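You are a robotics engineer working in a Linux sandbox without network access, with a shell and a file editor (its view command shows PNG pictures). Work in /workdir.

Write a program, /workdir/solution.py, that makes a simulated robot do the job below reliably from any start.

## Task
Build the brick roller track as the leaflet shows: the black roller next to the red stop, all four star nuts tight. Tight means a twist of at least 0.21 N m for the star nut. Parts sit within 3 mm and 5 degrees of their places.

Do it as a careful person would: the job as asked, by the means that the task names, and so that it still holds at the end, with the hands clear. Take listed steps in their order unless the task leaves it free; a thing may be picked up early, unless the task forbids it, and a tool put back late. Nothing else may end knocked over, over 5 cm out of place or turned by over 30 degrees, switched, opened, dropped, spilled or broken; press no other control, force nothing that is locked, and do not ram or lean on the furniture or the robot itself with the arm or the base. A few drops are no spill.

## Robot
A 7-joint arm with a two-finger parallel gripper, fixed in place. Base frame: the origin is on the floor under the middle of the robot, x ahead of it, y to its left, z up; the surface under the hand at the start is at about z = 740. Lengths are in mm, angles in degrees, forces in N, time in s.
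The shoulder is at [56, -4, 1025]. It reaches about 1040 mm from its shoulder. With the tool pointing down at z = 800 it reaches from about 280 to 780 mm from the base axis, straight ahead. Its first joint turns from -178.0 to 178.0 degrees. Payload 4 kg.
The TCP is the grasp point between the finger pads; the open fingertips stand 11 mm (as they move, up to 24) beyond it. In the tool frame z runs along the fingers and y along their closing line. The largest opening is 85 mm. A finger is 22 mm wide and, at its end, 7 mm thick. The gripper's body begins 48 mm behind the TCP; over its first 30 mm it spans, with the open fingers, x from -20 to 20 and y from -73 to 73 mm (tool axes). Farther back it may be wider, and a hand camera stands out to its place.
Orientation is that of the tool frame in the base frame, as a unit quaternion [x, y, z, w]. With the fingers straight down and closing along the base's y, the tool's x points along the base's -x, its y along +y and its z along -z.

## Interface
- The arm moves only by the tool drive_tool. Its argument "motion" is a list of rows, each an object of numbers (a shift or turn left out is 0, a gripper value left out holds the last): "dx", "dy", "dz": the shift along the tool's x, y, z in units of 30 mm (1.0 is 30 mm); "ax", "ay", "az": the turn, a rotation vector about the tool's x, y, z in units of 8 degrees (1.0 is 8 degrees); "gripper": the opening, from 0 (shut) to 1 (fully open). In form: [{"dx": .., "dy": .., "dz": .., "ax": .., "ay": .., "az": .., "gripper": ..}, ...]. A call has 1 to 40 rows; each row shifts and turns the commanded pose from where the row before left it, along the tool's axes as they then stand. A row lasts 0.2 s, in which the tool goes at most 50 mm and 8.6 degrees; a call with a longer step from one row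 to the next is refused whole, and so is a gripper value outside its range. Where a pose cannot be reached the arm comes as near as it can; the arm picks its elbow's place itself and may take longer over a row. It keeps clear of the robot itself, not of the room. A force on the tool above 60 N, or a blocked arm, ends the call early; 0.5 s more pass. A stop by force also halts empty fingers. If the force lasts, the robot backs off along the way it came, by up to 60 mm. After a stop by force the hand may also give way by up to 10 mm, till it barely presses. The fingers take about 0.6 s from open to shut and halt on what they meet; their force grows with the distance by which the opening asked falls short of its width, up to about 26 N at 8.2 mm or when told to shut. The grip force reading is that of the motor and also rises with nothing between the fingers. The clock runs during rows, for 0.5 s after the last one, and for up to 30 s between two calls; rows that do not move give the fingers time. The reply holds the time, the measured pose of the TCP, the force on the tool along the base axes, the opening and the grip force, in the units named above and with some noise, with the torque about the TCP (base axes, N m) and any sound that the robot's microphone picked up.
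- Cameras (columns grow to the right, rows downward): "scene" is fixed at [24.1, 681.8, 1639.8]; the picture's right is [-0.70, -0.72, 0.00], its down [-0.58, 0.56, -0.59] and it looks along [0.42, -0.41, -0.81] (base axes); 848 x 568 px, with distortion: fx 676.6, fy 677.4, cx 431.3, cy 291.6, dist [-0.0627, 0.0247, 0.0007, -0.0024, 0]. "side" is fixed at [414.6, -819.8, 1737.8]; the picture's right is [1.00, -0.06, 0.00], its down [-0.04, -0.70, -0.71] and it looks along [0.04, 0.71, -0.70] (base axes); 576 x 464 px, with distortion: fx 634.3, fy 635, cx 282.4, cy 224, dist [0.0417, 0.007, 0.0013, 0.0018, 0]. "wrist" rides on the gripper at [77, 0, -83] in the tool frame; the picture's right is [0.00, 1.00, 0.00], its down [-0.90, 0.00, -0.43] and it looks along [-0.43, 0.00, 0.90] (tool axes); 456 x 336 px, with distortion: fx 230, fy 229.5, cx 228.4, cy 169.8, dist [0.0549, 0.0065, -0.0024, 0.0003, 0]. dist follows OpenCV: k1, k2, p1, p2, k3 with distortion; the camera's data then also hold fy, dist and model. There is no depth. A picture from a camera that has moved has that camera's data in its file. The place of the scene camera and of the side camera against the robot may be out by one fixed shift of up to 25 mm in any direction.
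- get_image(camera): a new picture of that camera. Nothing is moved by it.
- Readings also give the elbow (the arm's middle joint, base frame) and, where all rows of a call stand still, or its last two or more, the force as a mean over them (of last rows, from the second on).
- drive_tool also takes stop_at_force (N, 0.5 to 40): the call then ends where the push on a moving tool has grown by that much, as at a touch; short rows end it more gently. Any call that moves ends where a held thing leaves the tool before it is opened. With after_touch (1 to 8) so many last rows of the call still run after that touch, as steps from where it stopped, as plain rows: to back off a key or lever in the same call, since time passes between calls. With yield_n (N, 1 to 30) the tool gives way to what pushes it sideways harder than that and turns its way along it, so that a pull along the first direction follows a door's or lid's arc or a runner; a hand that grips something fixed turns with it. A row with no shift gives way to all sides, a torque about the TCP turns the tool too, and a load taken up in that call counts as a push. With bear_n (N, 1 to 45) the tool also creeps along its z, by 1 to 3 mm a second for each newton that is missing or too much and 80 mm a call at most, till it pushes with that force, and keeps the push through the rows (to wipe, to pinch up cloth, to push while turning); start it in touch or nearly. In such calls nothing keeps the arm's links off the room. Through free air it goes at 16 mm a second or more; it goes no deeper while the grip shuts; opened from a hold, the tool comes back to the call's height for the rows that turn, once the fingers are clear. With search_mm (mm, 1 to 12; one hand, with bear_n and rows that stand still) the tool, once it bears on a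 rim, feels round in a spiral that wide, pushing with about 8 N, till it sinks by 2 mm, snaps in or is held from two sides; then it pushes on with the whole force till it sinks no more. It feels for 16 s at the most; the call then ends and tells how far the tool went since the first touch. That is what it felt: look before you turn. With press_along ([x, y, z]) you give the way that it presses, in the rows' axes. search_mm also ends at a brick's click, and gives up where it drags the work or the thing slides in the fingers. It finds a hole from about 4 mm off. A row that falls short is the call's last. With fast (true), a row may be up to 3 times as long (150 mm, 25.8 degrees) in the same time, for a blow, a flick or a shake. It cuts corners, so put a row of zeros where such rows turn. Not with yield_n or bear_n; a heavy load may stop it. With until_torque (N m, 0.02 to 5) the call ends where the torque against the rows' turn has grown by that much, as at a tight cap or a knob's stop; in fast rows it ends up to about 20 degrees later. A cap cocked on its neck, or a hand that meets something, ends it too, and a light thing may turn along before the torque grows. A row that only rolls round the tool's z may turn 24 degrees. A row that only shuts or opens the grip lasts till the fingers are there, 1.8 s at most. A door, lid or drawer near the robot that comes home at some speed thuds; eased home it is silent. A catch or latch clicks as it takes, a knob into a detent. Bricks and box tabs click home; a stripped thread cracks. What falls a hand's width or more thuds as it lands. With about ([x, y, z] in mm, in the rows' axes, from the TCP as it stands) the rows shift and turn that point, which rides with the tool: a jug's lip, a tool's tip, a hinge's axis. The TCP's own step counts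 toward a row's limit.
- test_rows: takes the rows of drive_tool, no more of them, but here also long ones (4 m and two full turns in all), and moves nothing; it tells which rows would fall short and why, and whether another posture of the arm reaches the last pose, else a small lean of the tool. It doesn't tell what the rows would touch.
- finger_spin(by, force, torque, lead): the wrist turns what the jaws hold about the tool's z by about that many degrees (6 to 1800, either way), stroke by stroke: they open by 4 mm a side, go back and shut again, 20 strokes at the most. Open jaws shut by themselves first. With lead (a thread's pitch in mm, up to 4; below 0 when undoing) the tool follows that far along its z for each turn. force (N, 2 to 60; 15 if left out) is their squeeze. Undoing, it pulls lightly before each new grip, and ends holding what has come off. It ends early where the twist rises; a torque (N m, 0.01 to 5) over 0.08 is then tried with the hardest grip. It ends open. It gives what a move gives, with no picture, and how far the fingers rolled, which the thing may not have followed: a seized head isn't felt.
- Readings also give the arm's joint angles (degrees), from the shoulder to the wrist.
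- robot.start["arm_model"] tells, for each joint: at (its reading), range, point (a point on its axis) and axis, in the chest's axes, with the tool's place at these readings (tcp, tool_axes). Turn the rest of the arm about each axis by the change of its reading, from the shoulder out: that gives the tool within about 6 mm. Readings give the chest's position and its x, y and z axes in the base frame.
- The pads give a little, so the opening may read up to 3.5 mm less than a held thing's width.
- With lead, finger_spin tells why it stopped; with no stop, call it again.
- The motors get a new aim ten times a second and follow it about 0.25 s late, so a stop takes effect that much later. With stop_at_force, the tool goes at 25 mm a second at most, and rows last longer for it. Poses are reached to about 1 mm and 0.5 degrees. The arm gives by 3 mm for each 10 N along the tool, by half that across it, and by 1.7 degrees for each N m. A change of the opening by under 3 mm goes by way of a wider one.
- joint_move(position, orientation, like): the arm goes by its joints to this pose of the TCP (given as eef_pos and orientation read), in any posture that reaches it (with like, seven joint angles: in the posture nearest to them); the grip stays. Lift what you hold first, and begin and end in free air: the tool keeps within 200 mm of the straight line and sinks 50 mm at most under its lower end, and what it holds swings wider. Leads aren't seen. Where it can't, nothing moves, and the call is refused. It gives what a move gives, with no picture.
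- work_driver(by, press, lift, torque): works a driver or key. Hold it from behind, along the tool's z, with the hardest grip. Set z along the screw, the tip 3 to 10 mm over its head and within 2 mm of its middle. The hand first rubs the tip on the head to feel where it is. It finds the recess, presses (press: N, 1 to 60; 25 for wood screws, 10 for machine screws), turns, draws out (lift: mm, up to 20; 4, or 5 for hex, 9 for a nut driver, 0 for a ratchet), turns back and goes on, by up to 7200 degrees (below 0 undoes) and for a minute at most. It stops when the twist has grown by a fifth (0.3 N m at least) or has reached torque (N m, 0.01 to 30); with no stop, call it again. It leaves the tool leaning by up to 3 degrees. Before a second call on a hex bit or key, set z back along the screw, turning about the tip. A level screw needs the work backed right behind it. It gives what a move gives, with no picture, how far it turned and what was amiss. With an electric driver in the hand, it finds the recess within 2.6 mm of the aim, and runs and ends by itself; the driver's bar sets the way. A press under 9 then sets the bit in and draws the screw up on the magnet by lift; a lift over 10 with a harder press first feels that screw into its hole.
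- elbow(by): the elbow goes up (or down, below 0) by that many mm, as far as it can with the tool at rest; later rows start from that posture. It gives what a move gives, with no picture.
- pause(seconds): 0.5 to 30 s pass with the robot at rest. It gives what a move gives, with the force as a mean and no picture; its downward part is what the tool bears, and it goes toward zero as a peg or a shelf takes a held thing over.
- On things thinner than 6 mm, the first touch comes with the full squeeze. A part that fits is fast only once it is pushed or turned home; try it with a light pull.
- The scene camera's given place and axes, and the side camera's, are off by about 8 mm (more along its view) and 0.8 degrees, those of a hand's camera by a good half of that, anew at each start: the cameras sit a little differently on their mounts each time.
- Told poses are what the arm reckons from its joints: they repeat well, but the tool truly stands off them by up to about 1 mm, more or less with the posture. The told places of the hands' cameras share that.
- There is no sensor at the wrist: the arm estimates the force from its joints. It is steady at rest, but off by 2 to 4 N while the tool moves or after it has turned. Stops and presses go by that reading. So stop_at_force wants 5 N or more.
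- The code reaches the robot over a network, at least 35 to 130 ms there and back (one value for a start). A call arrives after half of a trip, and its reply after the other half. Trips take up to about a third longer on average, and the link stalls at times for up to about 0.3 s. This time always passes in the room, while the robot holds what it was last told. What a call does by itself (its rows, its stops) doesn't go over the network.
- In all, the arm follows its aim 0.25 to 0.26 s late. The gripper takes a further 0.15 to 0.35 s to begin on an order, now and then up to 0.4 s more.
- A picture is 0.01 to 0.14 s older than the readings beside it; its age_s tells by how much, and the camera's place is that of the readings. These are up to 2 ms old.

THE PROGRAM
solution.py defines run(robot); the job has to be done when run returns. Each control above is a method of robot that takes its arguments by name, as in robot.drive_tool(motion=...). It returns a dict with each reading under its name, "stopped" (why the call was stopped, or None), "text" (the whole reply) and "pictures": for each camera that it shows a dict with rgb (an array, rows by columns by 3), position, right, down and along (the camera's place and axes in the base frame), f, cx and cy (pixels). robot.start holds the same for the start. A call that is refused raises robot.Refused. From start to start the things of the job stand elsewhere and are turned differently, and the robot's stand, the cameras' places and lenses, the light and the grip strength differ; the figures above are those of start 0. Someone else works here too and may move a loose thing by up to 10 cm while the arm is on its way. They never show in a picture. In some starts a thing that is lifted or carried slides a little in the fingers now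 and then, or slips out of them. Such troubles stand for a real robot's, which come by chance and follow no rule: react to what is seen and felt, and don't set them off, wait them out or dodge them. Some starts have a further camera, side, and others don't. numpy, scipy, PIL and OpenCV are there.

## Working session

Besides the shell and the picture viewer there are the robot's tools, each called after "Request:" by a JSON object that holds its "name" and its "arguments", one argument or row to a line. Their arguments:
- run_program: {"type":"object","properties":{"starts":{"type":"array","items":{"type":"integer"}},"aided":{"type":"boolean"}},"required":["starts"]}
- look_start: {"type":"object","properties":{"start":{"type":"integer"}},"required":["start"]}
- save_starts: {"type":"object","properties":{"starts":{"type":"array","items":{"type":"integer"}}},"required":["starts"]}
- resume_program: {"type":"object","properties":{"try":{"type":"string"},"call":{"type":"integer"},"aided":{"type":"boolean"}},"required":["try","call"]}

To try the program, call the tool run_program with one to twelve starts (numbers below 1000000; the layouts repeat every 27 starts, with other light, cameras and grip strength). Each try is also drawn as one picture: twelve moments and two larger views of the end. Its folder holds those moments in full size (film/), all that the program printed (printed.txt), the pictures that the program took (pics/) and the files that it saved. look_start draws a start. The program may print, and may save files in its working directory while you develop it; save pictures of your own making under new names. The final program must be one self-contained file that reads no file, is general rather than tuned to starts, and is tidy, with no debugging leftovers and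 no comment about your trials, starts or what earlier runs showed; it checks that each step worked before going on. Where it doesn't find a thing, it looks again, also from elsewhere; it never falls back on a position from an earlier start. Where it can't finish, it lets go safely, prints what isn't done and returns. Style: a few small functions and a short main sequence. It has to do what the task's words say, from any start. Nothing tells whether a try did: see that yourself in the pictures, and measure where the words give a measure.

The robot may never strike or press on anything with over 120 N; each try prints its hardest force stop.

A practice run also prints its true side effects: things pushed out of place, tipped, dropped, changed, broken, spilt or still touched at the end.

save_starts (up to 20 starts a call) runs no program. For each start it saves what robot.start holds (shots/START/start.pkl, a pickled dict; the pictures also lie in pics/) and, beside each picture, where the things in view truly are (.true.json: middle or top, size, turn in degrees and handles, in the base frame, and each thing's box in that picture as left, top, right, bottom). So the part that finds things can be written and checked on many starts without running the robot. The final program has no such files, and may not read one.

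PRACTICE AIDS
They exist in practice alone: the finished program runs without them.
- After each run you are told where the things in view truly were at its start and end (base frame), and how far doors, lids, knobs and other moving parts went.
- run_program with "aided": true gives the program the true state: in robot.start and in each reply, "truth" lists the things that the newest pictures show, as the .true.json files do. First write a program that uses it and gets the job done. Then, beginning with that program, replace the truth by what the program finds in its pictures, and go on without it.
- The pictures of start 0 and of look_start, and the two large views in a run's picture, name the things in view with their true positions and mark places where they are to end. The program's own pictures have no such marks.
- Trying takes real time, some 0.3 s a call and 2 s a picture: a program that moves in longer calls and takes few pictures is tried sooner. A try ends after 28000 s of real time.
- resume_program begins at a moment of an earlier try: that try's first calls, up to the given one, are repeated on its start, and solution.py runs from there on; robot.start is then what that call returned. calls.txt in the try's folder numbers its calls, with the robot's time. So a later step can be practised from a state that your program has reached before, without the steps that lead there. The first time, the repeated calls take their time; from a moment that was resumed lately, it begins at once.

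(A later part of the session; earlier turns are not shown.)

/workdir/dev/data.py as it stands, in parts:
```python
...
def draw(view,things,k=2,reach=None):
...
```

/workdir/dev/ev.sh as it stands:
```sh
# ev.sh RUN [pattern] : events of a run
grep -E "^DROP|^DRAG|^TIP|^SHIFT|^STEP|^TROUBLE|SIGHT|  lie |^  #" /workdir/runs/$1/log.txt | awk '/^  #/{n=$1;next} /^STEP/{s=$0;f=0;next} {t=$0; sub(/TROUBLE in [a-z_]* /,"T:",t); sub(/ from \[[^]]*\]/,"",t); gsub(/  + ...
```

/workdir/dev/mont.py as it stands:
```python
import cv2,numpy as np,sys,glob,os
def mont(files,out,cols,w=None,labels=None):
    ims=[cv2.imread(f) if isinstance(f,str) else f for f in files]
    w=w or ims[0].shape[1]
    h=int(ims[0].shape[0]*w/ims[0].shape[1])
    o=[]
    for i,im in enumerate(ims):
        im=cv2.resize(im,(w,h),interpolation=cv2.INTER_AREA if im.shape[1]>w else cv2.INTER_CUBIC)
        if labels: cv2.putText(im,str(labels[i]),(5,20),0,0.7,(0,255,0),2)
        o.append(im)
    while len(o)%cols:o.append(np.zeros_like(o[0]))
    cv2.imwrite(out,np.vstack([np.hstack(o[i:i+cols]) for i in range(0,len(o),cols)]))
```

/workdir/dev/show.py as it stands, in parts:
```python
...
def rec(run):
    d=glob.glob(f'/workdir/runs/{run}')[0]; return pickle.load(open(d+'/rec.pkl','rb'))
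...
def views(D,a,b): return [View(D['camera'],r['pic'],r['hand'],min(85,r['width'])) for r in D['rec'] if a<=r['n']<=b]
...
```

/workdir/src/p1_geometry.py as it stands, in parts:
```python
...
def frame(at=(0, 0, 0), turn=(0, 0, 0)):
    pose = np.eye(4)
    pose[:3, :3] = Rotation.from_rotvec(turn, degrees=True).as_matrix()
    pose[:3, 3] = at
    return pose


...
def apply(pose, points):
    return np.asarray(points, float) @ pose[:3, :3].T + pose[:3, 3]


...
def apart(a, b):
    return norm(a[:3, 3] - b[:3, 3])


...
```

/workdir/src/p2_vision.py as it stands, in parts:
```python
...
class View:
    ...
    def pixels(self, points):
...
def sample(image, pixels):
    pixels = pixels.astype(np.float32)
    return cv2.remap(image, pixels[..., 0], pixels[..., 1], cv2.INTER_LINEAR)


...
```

Request:
{"name": "run_program", "arguments": {
  "starts": [20,21,22,23,24,25],
  "aided": true
}}

```text
start 20: the program ran to its end; ended at 1607 s after 897 calls; force stops 0; side effects: none; picture: runs/036_start20/film.png
truly, at the start (base frame, mm): track bed middle [616.0, 285.0, 791.0], turned -89.0 degrees; slotted side plate middle [539.0, 489.0, 760.0], turned -1.0 degrees; keeper bar middle [534.0, 536.0, 745.0], turned 0.0 degrees; guide rail middle [548.0, 575.0, 747.0], turned 0.0 degrees; slotted side plate middle [517.0, 43.0, 760.0], turned -1.0 degrees; keeper bar middle [518.0, -39.0, 745.0], turned -2.0 degrees; guide rail middle [673.0, -248.0, 747.0], turned 178.0 degrees; steel roller middle [455.0, 251.0, 759.0], turned -90.0 degrees; steel roller middle [455.0, 199.0, 759.0], turned -90.0 degrees; steel roller middle [455.0, 147.0, 759.0], turned -90.0 degrees; steel roller middle [455.0, 354.0, 759.0], turned -90.0 degrees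; brake roller middle [455.0, 303.0, 759.0], turned -90.0 degrees; end stop middle [452.0, 87.0, 775.0], turned -104.0 degrees; spacer middle [409.0, 775.0, 750.0], turned -31.0 degrees; spacer middle [504.0, -135.0, 750.0], turned 1.0 degrees; spacer middle [462.0, 450.0, 750.0], turned -56.0 degrees
truly, at the end (base frame, mm): 
cpu 582

start 21: the program ran to its end; ended at 1270 s after 603 calls; force stops 0; side effects: none; picture: runs/036_start21/film.png
truly, at the start (base frame, mm): track bed middle [570.0, 201.0, 791.0], turned -89.0 degrees; slotted side plate middle [563.0, 439.0, 760.0], turned -180.0 degrees; keeper bar middle [471.0, 483.0, 745.0], turned 4.0 degrees; guide rail middle [531.0, 532.0, 747.0], turned 180.0 degrees; slotted side plate middle [591.0, -307.0, 760.0], turned -6.0 degrees; keeper bar middle [490.0, -74.0, 745.0], turned -5.0 degrees; guide rail middle [498.0, -125.0, 747.0], turned 0.0 degrees; steel roller middle [405.0, 201.0, 759.0], turned -90.0 degrees; steel roller middle [405.0, 149.0, 759.0], turned -90.0 degrees; steel roller middle [405.0, 97.0, 759.0], turned -90.0 degrees; steel roller middle [405.0, 304.0, 759.0], turned -90.0 degrees; brake roller middle [405.0, 253.0, 759.0], turned -90.0 degrees; end stop middle [366.0, 8.0, 775.0], turned -130.0 degrees; spacer middle [363.0, 634.0, 750.0], turned -141.0 degrees; spacer middle [401.0, -180.0, 750.0], turned -9.0 degrees; spacer middle [449.0, 634.0, 750.0], turned -93.0 degrees
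truly, at the end (base frame, mm): track bed middle [570.0, 201.0, 791.0], turned -89.0 degrees; slotted side plate middle [563.0, 439.0, 760.0], turned -180.0 degrees; keeper bar middle [471.0, 483.0, 745.0], turned 4.0 degrees; guide rail middle [531.0, 532.0, 747.0], turned 180.0 degrees; slotted side plate middle [591.0, -307.0, 760.0], turned -6.0 degrees; keeper bar middle [574.0, -90.0, 745.0], turned 0.0 degrees; guide rail middle [344.0, -222.0, 747.0], turned 92.0 degrees; steel roller middle [405.0, 201.0, 759.0], turned -90.0 degrees; steel roller middle [405.0, 149.0, 759.0], turned -90.0 degrees; steel roller middle [405.0, 97.0, 759.0], turned -90.0 degrees; steel roller middle [405.0, 304.0, 759.0], turned -90.0 degrees; brake roller middle [405.0, 253.0, 759.0], turned -90.0 degrees; end stop middle [366.0, 8.0, 775.0], turned -130.0 degrees; spacer middle [363.0, 634.0, 750.0], turned -141.0 degrees; spacer middle [401.0, -181.0, 750.0], turned -9.0 degrees; spacer middle [449.0, 634.0, 750.0], turned -93.0 degrees
cpu 553

start 22: the program ran to its end; ended at 997 s after 542 calls; force stops 0; side effects: none; picture: runs/036_start22/film.png
truly, at the start (base frame, mm): track bed middle [628.0, 250.0, 791.0], turned -90.0 degrees; slotted side plate middle [538.0, 488.0, 760.0], turned 179.0 degrees; keeper bar middle [564.0, 532.0, 745.0], turned 1.0 degrees; guide rail middle [535.0, 578.0, 747.0], turned 2.0 degrees; slotted side plate middle [524.0, 41.0, 760.0], turned 1.0 degrees; keeper bar middle [606.0, -28.0, 745.0], turned 3.0 degrees; guide rail middle [550.0, -93.0, 747.0], turned 9.0 degrees; steel roller middle [455.0, 251.0, 759.0], turned -90.0 degrees; steel roller middle [455.0, 199.0, 759.0], turned -90.0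 degrees; steel roller middle [455.0, 147.0, 759.0], turned -90.0 degrees; steel roller middle [455.0, 353.0, 759.0], turned -90.0 degrees; brake roller middle [455.0, 303.0, 759.0], turned -90.0 degrees; end stop middle [435.0, 98.0, 775.0], turned -90.0 degrees; spacer middle [375.0, 431.0, 750.0], turned 40.0 degrees; spacer middle [506.0, -246.0, 750.0], turned -24.0 degrees; spacer middle [532.0, 445.0, 750.0], turned -128.0 degrees
truly, at the end (base frame, mm): track bed middle [628.0, 250.0, 791.0], turned -90.0 degrees; slotted side plate middle [538.0, 488.0, 760.0], turned 179.0 degrees; keeper bar middle [564.0, 532.0, 745.0], turned 1.0 degrees; guide rail middle [731.0, -119.0, 747.0], turned 60.0 degrees; slotted side plate middle [524.0, 41.0, 760.0], turned 1.0 degrees; keeper bar middle [579.0, -28.0, 745.0], turned 7.0 degrees; guide rail middle [550.0, -93.0, 747.0], turned 9.0 degrees; steel roller middle [455.0, 251.0, 759.0], turned -90.0 degrees; steel roller middle [455.0, 199.0, 759.0], turned -90.0 degrees; steel roller middle [455.0, 147.0, 759.0], turned -90.0 degrees; steel roller middle [455.0, 353.0, 759.0], turned -90.0 degrees; brake roller middle [455.0, 303.0, 759.0], turned -90.0 degrees; end stop middle [435.0, 98.0, 775.0], turned -90.0 degrees; spacer middle [375.0, 431.0, 750.0], turned 40.0 degrees; spacer middle [506.0, -246.0, 750.0], turned -24.0 degrees; spacer middle [532.0, 445.0, 750.0], turned -128.0 degrees
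cpu 391

start 23: the program ran to its end; ended at 1040 s after 589 calls; force stops 0; side effects: none; picture: runs/036_start23/film.png
truly, at the start (base frame, mm): track bed middle [623.0, 184.0, 791.0], turned -90.0 degrees; slotted side plate middle [543.0, 435.0, 760.0], turned -1.0 degrees; keeper bar middle [547.0, 472.0, 745.0], turned 0.0 degrees; guide rail middle [535.0, 552.0, 747.0], turned 4.0 degrees; slotted side plate middle [548.0, -23.0, 760.0], turned -2.0 degrees; keeper bar middle [543.0, -66.0, 745.0], turned 3.0 degrees; guide rail middle [558.0, -142.0, 747.0], turned -2.0 degrees; steel roller middle [455.0, 201.0, 759.0], turned -90.0 degrees; steel roller middle [455.0, 149.0, 759.0], turned -90.0 degrees; steel roller middle [455.0, 97.0, 759.0], turned -90.0 degrees; steel roller middle [455.0, 303.0, 759.0], turned -90.0 degrees; brake roller middle [455.0, 253.0, 759.0], turned -90.0 degrees; end stop middle [476.0, 20.0, 775.0], turned -84.0 degrees; spacer middle [428.0, 360.0, 750.0], turned -6.0 degrees; spacer middle [365.0, -121.0, 750.0], turned 33.0 degrees; spacer middle [447.0, 619.0, 750.0], turned -81.0 degrees
truly, at the end (base frame, mm): track bed middle [623.0, 184.0, 791.0], turned -90.0 degrees; slotted side plate middle [543.0, 435.0, 760.0], turned -1.0 degrees; keeper bar middle [547.0, 472.0, 745.0], turned 0.0 degrees; guide rail middle [535.0, 552.0, 747.0], turned 4.0 degrees; slotted side plate middle [548.0, -23.0, 760.0], turned -2.0 degrees; keeper bar middle [543.0, -66.0, 745.0], turned 3.0 degrees; guide rail middle [558.0, -142.0, 747.0], turned -2.0 degrees; steel roller middle [455.0, 201.0, 759.0], turned -90.0 degrees; steel roller middle [455.0, 149.0, 759.0], turned -90.0 degrees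; steel roller middle [455.0, 97.0, 759.0], turned -90.0 degrees; steel roller middle [455.0, 303.0, 759.0], turned -90.0 degrees; brake roller middle [455.0, 253.0, 759.0], turned -90.0 degrees; end stop middle [476.0, 20.0, 775.0], turned -84.0 degrees; spacer middle [428.0, 360.0, 750.0], turned -6.0 degrees; spacer middle [365.0, -121.0, 750.0], turned 33.0 degrees; spacer middle [447.0, 619.0, 750.0], turned -81.0 degrees
cpu 289

start 24: the program ran to its end; ended at 1365 s after 723 calls; force stops 0; side effects: track nut on the floor; picture: runs/036_start24/film.png
truly, at the start (base frame, mm): track bed middle [578.0, 177.0, 791.0], turned -92.0 degrees; slotted side plate middle [455.0, 420.0, 760.0], turned 175.0 degrees; keeper bar middle [319.0, 618.0, 745.0], turned 92.0 degrees; guide rail middle [593.0, 502.0, 747.0], turned 173.0 degrees; slotted side plate middle [473.0, -29.0, 760.0], turned 1.0 degrees; keeper bar middle [517.0, -74.0, 745.0], turned 2.0 degrees; guide rail middle [498.0, -125.0, 747.0], turned 0.0 degrees; steel roller middle [405.0, 201.0, 759.0], turned -90.0 degrees; steel roller middle [405.0, 149.0, 759.0], turned -90.0 degrees; steel roller middle [405.0, 97.0, 759.0], turned -90.0 degrees; steel roller middle [405.0, 304.0, 759.0], turned -90.0 degrees; brake roller middle [405.0, 253.0, 759.0], turned -90.0 degrees; end stop middle [392.0, 38.0, 775.0], turned -100.0 degrees; spacer middle [570.0, 630.0, 750.0], turned 55.0 degrees; spacer middle [313.0, 18.0, 750.0], turned -86.0 degrees; spacer middle [413.0, 602.0, 750.0], turned 171.0 degrees
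truly, at the end (base frame, mm): track bed middle [578.0, 177.0, 791.0], turned -92.0 degrees; slotted side plate middle [455.0, 420.0, 760.0], turned 175.0 degrees; keeper bar middle [319.0, 618.0, 745.0], turned 92.0 degrees; guide rail middle [593.0, 502.0, 747.0], turned 173.0 degrees; slotted side plate middle [473.0, -29.0, 760.0], turned 1.0 degrees; keeper bar middle [517.0, -74.0, 745.0], turned 2.0 degrees; guide rail middle [498.0, -125.0, 747.0], turned 0.0 degrees; steel roller middle [405.0, 201.0, 759.0], turned -90.0 degrees; steel roller middle [405.0, 149.0, 759.0], turned -90.0 degrees; steel roller middle [405.0, 97.0, 759.0], turned -90.0 degrees; steel roller middle [405.0, 304.0, 759.0], turned -90.0 degrees; brake roller middle [405.0, 253.0, 759.0], turned -90.0 degrees; end stop middle [392.0, 38.0, 775.0], turned -100.0 degrees; spacer middle [570.0, 630.0, 750.0], turned 55.0 degrees; spacer middle [313.0, 18.0, 750.0], turned -86.0 degrees; spacer middle [413.0, 602.0, 750.0], turned 171.0 degrees
cpu 491

start 25: the program ran to its end; ended at 1903 s after 1036 calls; force stops 0; side effects: track spacer on the floor; picture: runs/036_start25/film.png
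truly, at the start (base frame, mm): track bed middle [578.0, 250.0, 791.0], turned -90.0 degrees; slotted side plate middle [488.0, 470.0, 760.0], turned -9.0 degrees; keeper bar middle [486.0, 526.0, 745.0], turned 0.0 degrees; guide rail middle [604.0, 579.0, 747.0], turned -177.0 degrees; slotted side plate middle [485.0, 28.0, 760.0], turned -7.0 degrees; keeper bar middle [561.0, -41.0, 745.0], turned 0.0 degrees; guide rail middle [507.0, -84.0, 747.0], turned -1.0 degrees; steel roller middle [405.0, 251.0, 759.0], turned -90.0 degrees; steel roller middle [405.0, 199.0, 759.0], turned -90.0 degrees; steel roller middle [405.0, 147.0, 759.0], turned -90.0 degrees; steel roller middle [405.0, 354.0, 759.0], turned -90.0 degrees; brake roller middle [405.0, 303.0, 759.0], turned -90.0 degrees; end stop middle [381.0, 86.0, 775.0], turned -91.0 degrees; spacer middle [617.0, 731.0, 750.0], turned 114.0 degrees; spacer middle [345.0, -38.0, 750.0], turned -139.0 degrees; spacer middle [346.0, 679.0, 750.0], turned -75.0 degrees
truly, at the end (base frame, mm): track bed middle [578.0, 250.0, 791.0], turned -90.0 degrees; slotted side plate middle [488.0, 470.0, 760.0], turned -9.0 degrees; keeper bar middle [486.0, 526.0, 745.0], turned 0.0 degrees; guide rail middle [604.0, 579.0, 747.0], turned -177.0 degrees; slotted side plate middle [485.0, 28.0, 760.0], turned -7.0 degrees; keeper bar middle [561.0, -41.0, 745.0], turned 0.0 degrees; guide rail middle [507.0, -84.0, 747.0], turned -1.0 degrees; steel roller middle [405.0, 251.0, 759.0], turned -90.0 degrees; steel roller middle [405.0, 199.0, 759.0], turned -90.0 degrees; steel roller middle [405.0, 147.0, 759.0], turned -90.0 degrees; steel roller middle [405.0, 354.0, 759.0], turned -90.0 degrees; brake roller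 middle [405.0, 303.0, 759.0], turned -90.0 degrees; end stop middle [381.0, 86.0, 775.0], turned -91.0 degrees; spacer middle [617.0, 731.0, 750.0], turned 114.0 degrees; spacer middle [439.0, -937.0, 8.0], turned -15.0 degrees; spacer middle [346.0, 679.0, 750.0], turned -75.0 degrees
cpu 640
```

```bash
cd /workdir/dev; for s in 20 24 25; do echo == $s; sh ev.sh 036_start$s | grep -v "none more" | sed -e 's/ err .*//' -e 's/array//g' | cut -c1-125; done
```

```text
== 20
STEP 50 spacer 0
 #62 DROP spacer [497. -190. 875.]
STEP 64 star nut 1
 #99  SIGHT 25s spacer q0.89 [494. -297. 750.] [0. 0. 1.]
 #108  lie 1.6s spacer 5 q0.90 at [493.5 -297.2 750.7] up [0. 0. 1.] yaw 37
 #113 T:the star nut is not where it was seen
 #151  SIGHT 20s spacer q0.87 [494. -297. 750.] [0. 0. 1.]
 #160  lie 1.8s spacer 5 q0.89 at [493.4 -297.2 750.2] up [0. 0. 1.] yaw 5
 #160  SIGHT 30s star nut q0.98 [625. -147. 750.] [0. 0. 1.]
 #175  lie 4.9s star nut 7 q0.93 at [624.8 -147.2 750.5] up [0. 0. 1.] yaw 119
 #188 DROP star nut [572. -90. 873.]
STEP 190 spacer 2
 #225  SIGHT 23s spacer q0.89 [494. -297. 750.] [0. 0. 1.]
 #234  lie 1.7s spacer 5 q0.92 at [493.5 -297.4 750.8] up [0. 0. 1.] yaw 125
 #234  SIGHT 28s star nut q0.59 [589. -16. 755.] [0. 1. 0.]
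 #249  lie 4.5s star nut 7 q0.52 at [586.6 -21.4 754.4] up [0. 1. 0.] yaw 178
 #249  SIGHT 33s star nut q0.55 [728. 91. 804.] [0. 1. 0.]
 #261  lie 4.0s star nut 6 q0.63 at [719.2 94.8 803.5] up [0. 1. 0.] yaw 89
 #261  SIGHT 37s star nut q0.51 [719. 194. 804.] [0. 1. 0.]
 #273  lie 3.7s star nut 6 q0.41 at [722.2 192.6 803.9] up [0. 1. 0.] yaw 134
 #286 DROP spacer [570. -97. 838.]
STEP 288 star nut 3
 #325  SIGHT 20s spacer q0.69 [603. -77. 749.] [0. 1. 0.]
 #340  lie 2.0s spacer 7 q0.70 at [602.6 -77.6 748.8] up [0. 1. 0.] yaw 104
 #340  SIGHT 29s star nut q0.63 [587. -17. 756.] [0. 1. 0.]
 #355  lie 4.7s star nut 7 q0.49 at [588.3 -23.9 755.3] up [0. 1. 0.] yaw 123
 #355  SIGHT 34s star nut q0.56 [728. 92. 804.] [0. 1. 0.]
 #367  lie 4.0s star nut 6 q0.60 at [719.2 96.6 803.3] up [0. 1. 0.] yaw 89
 #367  SIGHT 38s star nut q0.49 [720. 194. 804.] [0. 1. 0.]
 #379  lie 4.0s star nut 6 q0.41 at [722.4 193. 804. ] up [0. 1. 0.] yaw 132
 #392 DROP star nut [551. -147. 843.]
STEP 394 spacer 4
 #430  SIGHT 22s spacer q0.68 [604. -78. 749.] [0. 1. 0.]
 #445  lie 2.1s spacer 7 q0.69 at [602.5 -77.6 749.2] up [0. 1. 0.] yaw 104
 #445  SIGHT 31s star nut q0.69 [672. -153. 751.] [0.19 0.68 0.71]
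 #460  lie 4.4s star nut 7 q0.76 at [671.1 -153.3 752.4] up [0.19 0.68 0.71] yaw -11
 #460  SIGHT 36s star nut q0.60 [587. -16. 756.] [0. 1. 0.]
 #475  lie 4.5s star nut 7 q0.52 at [587.4 -21. 755.2] up [0. 1. 0.] yaw 179
 #475  SIGHT 40s star nut q0.59 [728. 92. 804.] [0. 1. 0.]
 #487  lie 4.2s star nut 6 q0.59 at [719.3 99.3 803. ] up [0. 1. 0.] yaw 89
 #487  SIGHT 45s star nut q0.51 [720. 194. 804.] [0. 1. 0.]
 #499  lie 3.8s star nut 6 q0.40 at [722.3 193. 803.8] up [0. 1. 0.] yaw 131
 #499 SHIFT_TO spacer [602. -78. 749.] up [0. 1. 0.] -> (([470., -320., 752.]), ([0. , 0.34, 0.94]))
 #504 T:the spacer is not where it was seen
 #543  SIGHT 33s star nut q0.73 [671. -153. 753.] [0.06 0.66 0.75]
 #558  lie 4.2s star nut 7 q0.74 at [670.4 -153.2 752.6] up [0.06 0.66 0.75] yaw -8
 #558  SIGHT 37s star nut q0.57 [727. 84. 813.] [-0.14 0.98 -0.13]
 #573  lie 4.2s star nut 7 q0.51 at [731.6 88.1 789.3] up [-0.03 1. 0.09] yaw -92
 #573  SIGHT 42s star nut q0.50 [586. -25. 755.] [-0.22 0.92 0.33]
 #588  lie 4.8s star nut 7 q0.50 at [585.9 -25.3 755.4] up [0. 1. 0.] yaw 164
 #588  SIGHT 46s star nut q0.41 [726. 196. 802.] [0. 0.87 0.49]
 #600  lie 3.7s star nut 6 q0.45 at [723.4 193.4 804. ] up [0. 1. 0.] yaw 130
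 #613 DROP spacer [567. -95. 893.]
STEP 615 star nut 5
 #649  SIGHT 25s spacer q0.88 [529. -198. 751.] [0. 0. 1.]
 #658  lie 1.6s spacer 5 q0.90 at [528.7 -198.1 750.5] up [0. 0. 1.] yaw -0
 #658  SIGHT 27s spacer q0.68 [603. -77. 749.] [0. 1. 0.]
 #673  lie 2.2s spacer 7 q0.68 at [602.4 -77.5 749.5] up [0. 1. 0.] yaw 104
 #673  SIGHT 35s star nut q0.67 [669. -153. 752.] [0.39 0.49 0.78]
 #688  lie 3.8s star nut 7 q0.68 at [670.8 -153.3 752. ] up [0.09 0.62 0.78] yaw -9
 #688  SIGHT 39s star nut q0.60 [729. 93. 804.] [0. 1. 0.]
 #700  lie 3.3s star nut 6 q0.62 at [730.6 95.3 802.9] up [0. 1. 0.] yaw -91
 #713 DROP star nut [554. -155. 918.]
STEP 715 spacer 6
 #750  SIGHT 23s spacer q0.91 [529. -198. 751.] [0. 0. 1.]
 #759  lie 1.6s spacer 5 q0.91 at [528.7 -197.9 751. ] up [0. 0. 1.] yaw 117
 #759  SIGHT 25s spacer q0.67 [603. -77. 749.] [0. 1. 0.]
 #774  lie 2.1s spacer 7 q0.69 at [602.5 -77.7 749.3] up [0. 1. 0.] yaw 104
 #774  SIGHT 33s star nut q0.85 [482. -159. 750.] [0. -0. -1.]
 #780  lie 2.6s star nut 4 q0.89 at [481.4 -158.6 751.1] up [0. -0. -1.] yaw 53
 #780  SIGHT 36s star nut q0.59 [587. -16. 763.] [0. 1. 0.]
 #795  lie 4.6s star nut 7 q0.51 at [586.4 -15.8 761.9] up [0. 1. 0.] yaw -11
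 #795  SIGHT 41s star nut q0.57 [727. 87. 814.] [0. 1. 0.]
 #810  lie 4.7s star nut 7 q0.53 at [721.8 90.3 795.3] up [-0.08 1. -0.04] yaw 90
STEP 830 star nut 7
 #830 DRAG star nut [722. 90. 795.] up [-0.08 1. -0.04] -> [-80. 0. 0.]
 #850  lie 3.1s star nut 5 q0.32 at [666.9 112.1 758.2] up [-0.33 0.94 0.07] yaw 179
 #850 SHIFT_TO star nut [481. -159. 751.] up [0. -0. -1.] -> (([471., -247., 758.]), ([0. , -0.94, -0.34])
 #877  lie 1.9s star nut 3 q0.67 at [474. -242.4 755.6] up [0. 1. 0.] yaw -2
== 24
STEP 51 star nut 0
 #63 DROP star nut [533. -221. 847.]
STEP 65 star nut 1
 #101  SIGHT 32s star nut q0.82 [540. -199. 753.] [0. 0.87 0.49]
 #116  lie 4.8s star nut 7 q0.72 at [540.7 -200.3 751.6] up [-0.1 0.64 0.76] yaw 30
 #129 DROP star nut [534. -221. 898.]
STEP 131 star nut 2
 #166  SIGHT 31s star nut q0.54 [678. 53. 804.] [0. 1. 0.]
 #181  lie 5.1s star nut 7 q0.43 at [692.3 53.9 786.3] up [0.48 0.88 0.07] yaw -87
 #181  SIGHT 36s star nut q0.50 [548. -104. 752.] [0.13 0.76 0.63]
 #190  lie 3.6s star nut 5 q0.57 at [547.9 -104.2 753.8] up [0. 0.87 0.49] yaw -166
 #203 DROP star nut [541. -197. 909.]
STEP 205 star nut 3
 #240  SIGHT 28s spacer q0.89 [489. -239. 750.] [0. 0. 1.]
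 #246  lie 1.3s spacer 4 q0.91 at [488.2 -239.1 750.2] up [0. 0. 1.] yaw 121
 #246  SIGHT 25s star nut q0.48 [686. 55. 802.] [0. 0.87 0.49]
 #258  lie 3.9s star nut 6 q0.46 at [690.1 57.8 803.5] up [0. 1. 0.] yaw -88
 #258  SIGHT 29s star nut q0.45 [678. 154. 804.] [0. 1. 0.]
 #270  lie 3.8s star nut 6 q0.41 at [684.4 157.4 803.5] up [0. 1. 0.] yaw -155
 #283 DROP star nut [529. -210. 890.]
STEP 285 star nut 4
 #319  SIGHT 23s spacer q0.90 [489. -239. 750.] [0. 0. 1.]
 #325  lie 1.2s spacer 4 q0.91 at [488.2 -238.9 750.5] up [0. 0. 1.] yaw 79
 #325  SIGHT 32s star nut q0.87 [482. -216. 750.] [0. -0. -1.]
 #331  lie 2.7s star nut 4 q0.92 at [481.7 -215.8 751.2] up [0. -0. -1.] yaw 70
 #331  SIGHT 34s star nut q0.51 [683. 62. 804.] [0. 1. 0.]
 #343  lie 4.1s star nut 6 q0.48 at [679.8 63. 803.1] up [0. 1. 0.] yaw 91
 #343  SIGHT 39s star nut q0.49 [679. 154. 804.] [0. 1. 0.]
 #355  lie 4.0s star nut 6 q0.42 at [684. 157.3 803.4] up [0. 1. 0.] yaw -155
 #355 SHIFT_TO star nut [482. -216. 751.] up [0. -0. -1.] -> (([428., -368., 758.]), ([0. , -0.94, -0.34])
 #388  lie 3.2s star nut 5 q0.42 at [428.9 -361.4 755.6] up [0. 1. 0.] yaw -119
 #401 DROP star nut [533. -204. 866.]
STEP 403 star nut 5
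 #440  SIGHT 25s spacer q0.89 [491. -238. 750.] [0. 0. 1.]
 #446  lie 1.2s spacer 4 q0.92 at [490.9 -238.7 750.3] up [0. 0. 1.] yaw 42
 #446  SIGHT 32s star nut q0.91 [534. -262. 750.] [0. -0. -1.]
 #461  lie 4.1s star nut 7 q0.95 at [534. -262.5 750.9] up [0. -0. -1.] yaw 66
 #461  SIGHT 37s star nut q0.73 [496. -143. 749.] [-0.31 0.78 0.55]
 #467  lie 2.4s star nut 4 q0.76 at [493.4 -148.8 756.7] up [-0.34 -0.33 -0.88] yaw -43
 #467  SIGHT 39s star nut q0.64 [416. -354. 753.] [0. 0.87 0.49]
 #476  lie 3.0s star nut 5 q0.55 at [416.2 -360.8 754.4] up [0. 1. 0.] yaw 33
 #479 T:the star nut is not where it was seen
 #518  SIGHT 18s spacer q0.88 [491. -238. 750.] [0. 0. 1.]
 #524  lie 1.1s spacer 4 q0.92 at [491. -238.6 750.3] up [0. 0. 1.] yaw 121
 #524  SIGHT 31s star nut q0.90 [534. -262. 750.] [0. -0. -1.]
 #539  lie 4.2s star nut 7 q0.96 at [534. -262.5 750.8] up [0. -0. -1.] yaw 6
 #539  SIGHT 36s star nut q0.76 [494. -144. 747.] [0.34 0.71 0.62]
 #545  lie 2.3s star nut 4 q0.78 at [493.4 -144.4 754.7] up [0.24 0.77 0.59] yaw 9
 #545  SIGHT 38s star nut q0.65 [417. -354. 755.] [-0.2 0.7 0.68]
 #554  lie 3.3s star nut 5 q0.50 at [417.9 -353.5 757.5] up [0. 1. 0.] yaw -40
 #554  SIGHT 41s star nut q0.52 [686. 54. 801.] [0. 0.87 0.49]
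 #566  lie 3.9s star nut 6 q0.47 at [690. 56.5 802.4] up [0. 1. 0.] yaw -89
 #566  SIGHT 45s star nut q0.46 [679. 159. 804.] [0. 1. 0.]
 #578  lie 4.5s star nut 6 q0.41 at [680.8 164.1 803.9] up [0. 1. 0.] yaw 43
 #583 T:the star nut is not where it was seen
 #622  SIGHT 24s spacer q0.87 [491. -238. 750.] [0. 0. 1.]
 #628  lie 1.4s spacer 4 q0.89 at [490.8 -238.5 750. ] up [0. 0. 1.] yaw 80
 #628  SIGHT 34s star nut q0.86 [534. -262. 750.] [0. -0. -1.]
 #643  lie 3.7s star nut 7 q0.94 at [534. -262.4 750.6] up [0. -0. -1.] yaw 66
 #643  SIGHT 38s star nut q0.67 [418. -354. 756.] [-0.1 1. 0.01]
 #658  lie 4.3s star nut 7 q0.45 at [417.1 -354.3 756.7] up [0. 1. 0.] yaw -36
 #658  SIGHT 42s star nut q0.44 [678. 154. 804.] [0. 1. 0.]
 #670  lie 4.1s star nut 6 q0.39 at [679. 158.8 776.6] up [0.37 0.88 -0.29] yaw -98
 #670 SHIFT_TO star nut [534. -262. 751.] up [0. -0. -1.] -> (([428., -368., 756.]), ([0. , -1. , -0.09]))
 #703  lie 3.4s star nut 5 q0.39 at [415.9 -364.8 747.6] up [0.25 0.96 -0.1 ] yaw 30
== 25
STEP 72 spacer 0
 #84 DROP spacer [534. -218. 914.]
STEP 86 star nut 1
 #122  SIGHT 22s spacer q0.92 [517. -185. 750.] [0. 0. 1.]
 #128  lie 1.4s spacer 4 q0.92 at [516.6 -185. 750.6] up [0. 0. 1.] yaw 82
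 #133 T:the star nut is not where it was seen
 #171  SIGHT 17s spacer q0.91 [517. -185. 750.] [0. 0. 1.]
 #177  lie 1.3s spacer 4 q0.92 at [516.5 -185. 750.3] up [0. 0. 1.] yaw 40
 #177  SIGHT 33s star nut q0.96 [590. -185. 750.] [0. 0. 1.]
 #192  lie 4.5s star nut 7 q0.97 at [589.6 -185.2 750.1] up [0. 0. 1.] yaw 77
 #205 DROP star nut [555. -147. 861.]
STEP 207 spacer 2
 #243  SIGHT 21s spacer q0.91 [517. -185. 750.] [0. 0. 1.]
 #249  lie 1.3s spacer 4 q0.91 at [516.5 -184.8 750.3] up [0. 0. 1.] yaw 122
 #249  SIGHT 27s star nut q0.92 [561. -232. 751.] [0. -0. -1.]
 #264  lie 4.3s star nut 7 q0.93 at [560.7 -232.1 751.8] up [0. -0. -1.] yaw 87
 #277 DROP spacer [501. -262. 864.]
STEP 279 star nut 3
 #315  SIGHT 16s spacer q0.46 [531. 526. 753.] [0.08 0.98 -0.16]
 #330  lie 2.0s spacer 7 q0.48 at [532. 525.2 751. ] up [0. 1. 0.] yaw 91
 #330  SIGHT 18s spacer q0.41 [557. 525. 756.] [0. 1. 0.]
 #345  lie 2.1s spacer 7 q0.38 at [556.1 525.4 751.5] up [-0.34 0.94 0.03] yaw -91
 #345  SIGHT 29s star nut q0.91 [561. -232. 751.] [0. -0. -1.]
 #360  lie 4.8s star nut 7 q0.92 at [560.8 -232.2 751.5] up [0. -0. -1.] yaw 87
 #360 SHIFT_TO star nut [561. -232. 752.] up [0. -0. -1.] -> (([470., -320., 756.]), ([0. , -1. , -0.09]))
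 #393  lie 3.3s star nut 5 q0.64 at [477.7 -314.5 756.2] up [0. 1. 0.] yaw -28
 #407 DROP star nut [536. -227. 864.]
STEP 409 spacer 4
 #445  SIGHT 19s spacer q0.49 [604. 525. 756.] [0. 1. 0.]
 #460  lie 2.2s spacer 7 q0.43 at [607.3 524.9 755.3] up [0. 1. 0.] yaw 90
 #460  SIGHT 21s spacer q0.41 [341. 112. 810.] [-0.25 0.71 -0.66]
 #466  lie 1.3s spacer 4 q0.31 at [338. 110.7 805.2] up [0. 1. 0.] yaw -122
 #466  SIGHT 22s spacer q0.40 [536. 525. 755.] [-0.19 0.96 -0.22]
 #481  lie 2.1s spacer 7 q0.48 at [537. 525.2 751.3] up [0. 1. 0.] yaw 92
 #481  SIGHT 27s star nut q0.91 [530. -204. 749.] [0. 0. 1.]
 #490  lie 3.7s star nut 5 q0.91 at [529.4 -204.1 751.3] up [0. -0. -1.] yaw 146
 #503 DROP spacer [561. -155. 905.]
STEP 505 star nut 5
 #540  SIGHT 19s spacer q0.90 [394. -103. 749.] [0. 0. 1.]
 #546  lie 1.2s spacer 4 q0.91 at [394.2 -103.5 750. ] up [0. 0. 1.] yaw 81
 #546  SIGHT 20s spacer q0.49 [607. 525. 760.] [0.08 0.94 0.34]
 #561  lie 2.3s spacer 7 q0.43 at [607.1 524.8 756.9] up [0. 1. 0.] yaw 91
 #561  SIGHT 23s spacer q0.43 [555. 524. 761.] [-0.01 0.93 -0.36]
 #576  lie 2.2s spacer 7 q0.36 at [557.2 525.4 749.6] up [-0.39 0.91 0.15] yaw -92
 #576  SIGHT 27s star nut q0.92 [530. -204. 751.] [0. -0. -1.]
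 #585  lie 3.3s star nut 5 q0.96 at [529.4 -204.1 751.2] up [0. -0. -1.] yaw 26
 #585 SHIFT_TO star nut [529. -204. 751.] up [0. -0. -1.] -> (([470., -320., 756.]), ([0. , -1. , -0.09]))
 #618  lie 3.2s star nut 5 q0.65 at [469.2 -321. 756.3] up [0. 1. 0.] yaw 153
 #625 T:the star nut is not where it was seen
 #664  SIGHT 18s spacer q0.91 [395. -104. 750.] [0. 0. 1.]
 #670  lie 1.4s spacer 4 q0.92 at [394. -103.6 750.2] up [0. 0. 1.] yaw 41
 #670  SIGHT 19s spacer q0.45 [636. -41. 756.] [0. 1. 0.]
 #685  lie 2.6s spacer 7 q0.42 at [636.4 -41.3 755.2] up [0. 1. 0.] yaw -91
 #685  SIGHT 37s star nut q0.66 [475. -314. 754.] [0. 0.87 0.49]
 #700  lie 3.8s star nut 7 q0.59 at [469.7 -321. 756.4] up [0. 1. 0.] yaw 149
 #707 T:the star nut is not where it was seen
 #747  SIGHT 17s spacer q0.89 [392. -103. 751.] [-0.31 0.07 0.95]
 #753  lie 1.2s spacer 4 q0.92 at [391.2 -103. 750.8] up [-0.31 0.07 0.95] yaw 6
 #753  SIGHT 18s spacer q0.41 [366. 525. 757.] [0. 1. 0.]
 #768  lie 2.1s spacer 7 q0.40 at [362.5 525.6 740.1] up [0.04 0.99 -0.14] yaw -1
 #768  SIGHT 30s star nut q0.47 [676. 223. 804.] [0. 1. 0.]
 #780  lie 4.0s star nut 6 q0.43 at [676. 222.8 804.2] up [0. 1. 0.] yaw 7
 #780  SIGHT 34s star nut q0.40 [684. 109. 799.] [0.19 0.94 0.3 ]
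 #792  lie 3.8s star nut 6 q0.50 at [690.3 109.2 799.1] up [0. 1. 0.] yaw -88
 #805 DROP star nut [566. -223. 903.]
STEP 807 spacer 6
 #843  SIGHT 21s spacer q0.89 [395. -103. 749.] [0. 0. 1.]
 #849  lie 1.3s spacer 4 q0.91 at [394.1 -103.5 750.4] up [0. 0. 1.] yaw 79
 #849  SIGHT 22s spacer q0.44 [539. 524. 760.] [-0.07 0.93 0.36]
 #864  lie 2.2s spacer 7 q0.42 at [538.2 525.3 750.2] up [0.39 0.91 -0.14] yaw 87
 #864  SIGHT 24s spacer q0.41 [575. 524. 756.] [0. 1. 0.]
 #879  lie 2.0s spacer 7 q0.39 at [577.3 525.1 755.9] up [0. 1. 0.] yaw -88
 #879  SIGHT 30s star nut q0.90 [413. -126. 750.] [0. -0. -1.]
 #885  lie 2.5s star nut 4 q0.92 at [412.5 -126.2 750.9] up [0. -0. -1.] yaw 15
 #885  SIGHT 33s star nut q0.64 [476. -313. 756.] [0. 1. 0.]
 #900  lie 4.4s star nut 7 q0.69 at [469.5 -320.9 756.4] up [0. 1. 0.] yaw 152
STEP 920 star nut 7
 #956  SIGHT 18s spacer q0.88 [507. -268. 750.] [0. 0. 1.]
 #965  lie 1.4s spacer 5 q0.93 at [505.8 -268.2 750.3] up [0. 0. 1.] yaw -2
 #965  SIGHT 20s spacer q0.45 [562. 524. 756.] [0. 1. 0.]
 #980  lie 2.1s spacer 7 q0.43 at [560.2 525.4 750.6] up [-0.37 0.92 0.09] yaw -90
 #980  SIGHT 22s spacer q0.43 [522. 523. 756.] [0. 1. 0.]
 #995  lie 2.1s spacer 7 q0.44 at [525.6 525.3 750.5] up [-0.35 0.92 0.15] yaw -92
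 #995  SIGHT 30s star nut q0.92 [413. -126. 750.] [0. -0. -1.]
 #1001  lie 2.5s star nut 4 q0.92 at [412.6 -126.4 751.4] up [0. -0. -1.] yaw 76
 #1001  SIGHT 33s star nut q0.64 [475. -312. 756.] [0. 1. 0.]
 #1016  lie 4.2s star nut 7 q0.69 at [474.7 -312.3 756.3] up [0. 1. 0.] yaw -29
```

```bash
cd /workdir/dev; cat > crop.py <<'E'
from show import *
def crops(run,n,at,count=5,things=(),k=5,half=32,back=15):
    D=rec(run); ims=[]
    for v in views(D,n-back,n)[-count:]:
        u=v.pixels(np.array(at,float)); z=apart(v.pose,frame(at))/110
        im=np.pad(draw(v,list(things),k*2),((900,900),(900,900),(0,0))); h=int(half*k*2/z*1.4); c=(u*k*2+900).astype(int)
        ims.append(cv2.resize(im[c[1]-h:c[1]+h,c[0]-h:c[0]+h],(260,260),interpolation=cv2.INTER_AREA))
    return ims+[np.zeros((260,260,3),np.uint8)]*(count-len(ims))
CASES=[('036_start20',249,(587,-21,754)),('036_start20',460,(671,-153,752)),('036_start24',116,(540,-200,752)),('036_start24',388,(428,-361,755)),('036_start25',618,(469,-321,756)),('036_start24',467,(493,-146,755))]
if __name__=='__main__':
    cv2.imwrite('a.png',np.vstack([np.hstack(crops(*c,half=22)) for c in CASES]))
E
python3 crop.py
```

```text
Traceback (most recent call last):
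  File "/workdir/dev/crop.py", line 11, in <module>
    cv2.imwrite('a.png',np.vstack([np.hstack(crops(*c,half=22)) for c in CASES]))
                                             ~~~~~^^^^^^^^^^^^
  File "/workdir/dev/crop.py", line 7, in crops
    ims.append(cv2.resize(im[c[1]-h:c[1]+h,c[0]-h:c[0]+h],(260,260),interpolation=cv2.INTER_AREA))
               ~~~~~~~~~~^^^^^^^^^^^^^^^^^^^^^^^^^^^^^^^^^^^^^^^^^^^^^^^^^^^^^^^^^^^^^^^^^^^^^^^^
cv2.error: OpenCV(4.12.0) /io/opencv/modules/imgproc/src/resize.cpp:4208: error: (-215:Assertion failed) !ssize.empty() in function 'resize'
```

View /workdir/dev/a.png

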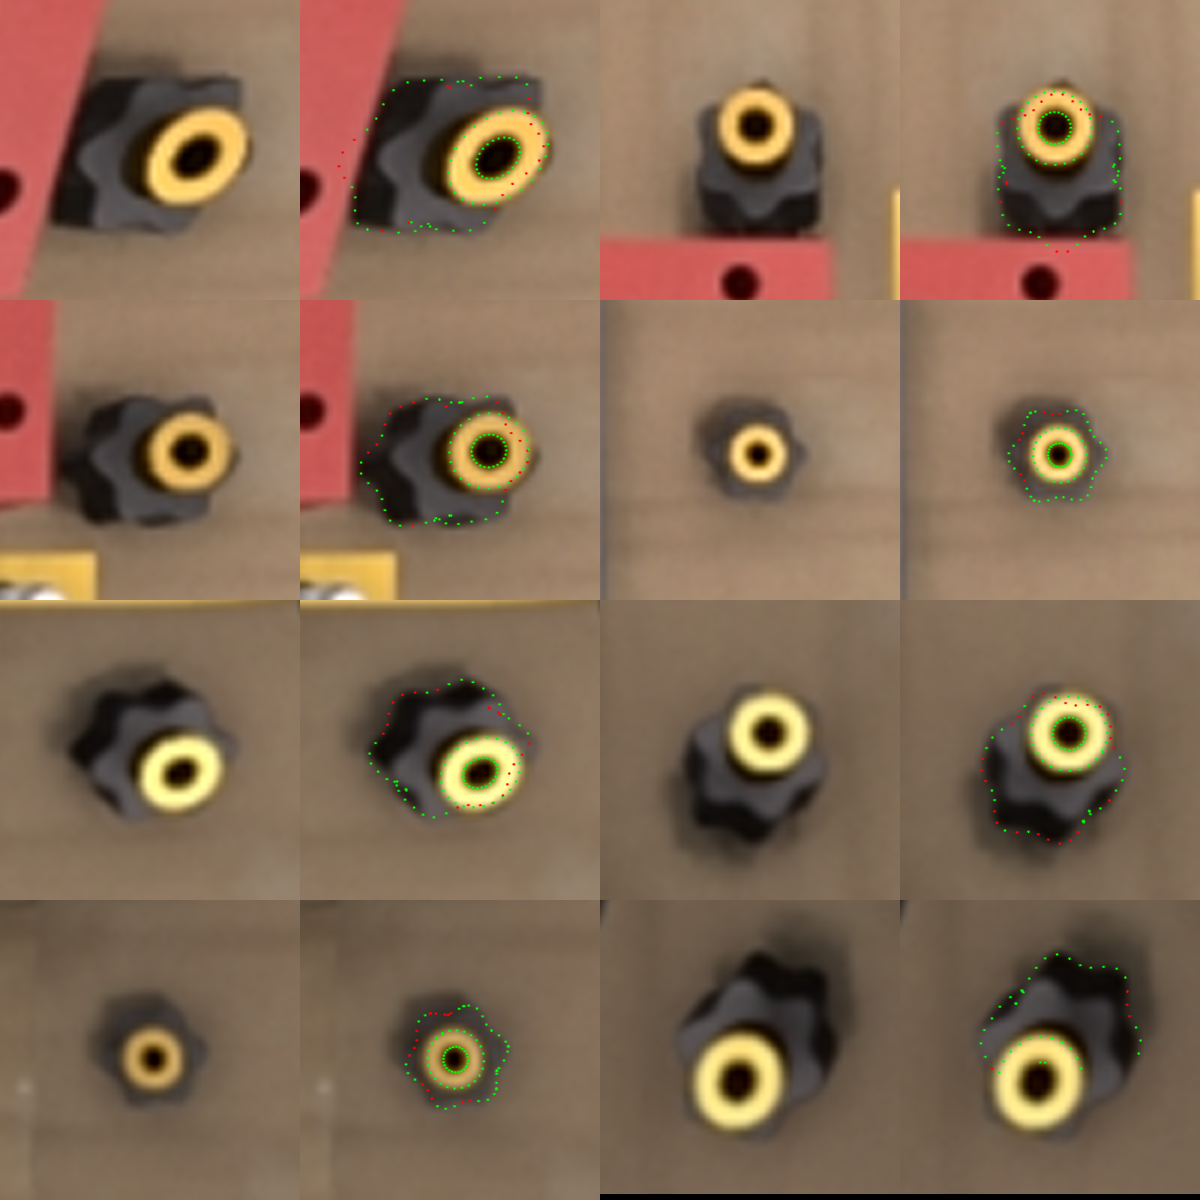

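```bash
cd /workdir/dev; cat > crop.py <<'E'
from show import *
def crops(vs,at,count=5,things=(),half=26):
    ims=[]; at=np.array(at,float)
    vs=[v for v in vs if sample(v.clear,v.pixels(at[None,None]))[0,0]>0]
    for v in vs[-count:]:
        u=v.pixels(at); k=5; h=half*230/apply(inv(v.pose),at)[2]*k
        im=draw(v,list(things),k); s=130/h
        ims.append(cv2.warpAffine(im,np.array([[s,0,130-s*(u[0]+.5)*k],[0,s,130-s*(u[1]+.5)*k]]),(260,260)))
    return ims+[np.zeros((260,260,3),np.uint8)]*(count-len(ims))
CASES=[('036_start20',249,(587,-21,754)),('036_start20',460,(671,-153,752)),('036_start24',116,(540,-200,752)),('036_start24',388,(428,-361,755)),('036_start25',618,(469,-321,756)),('036_start24',467,(493,-146,755))]
if __name__=='__main__':
    cv2.imwrite('a.png',np.vstack([np.hstack(crops(views(rec(r),n-15,n),at)) for r,n,at in CASES]))
E
python3 crop.py
```

```text
(no output)
```

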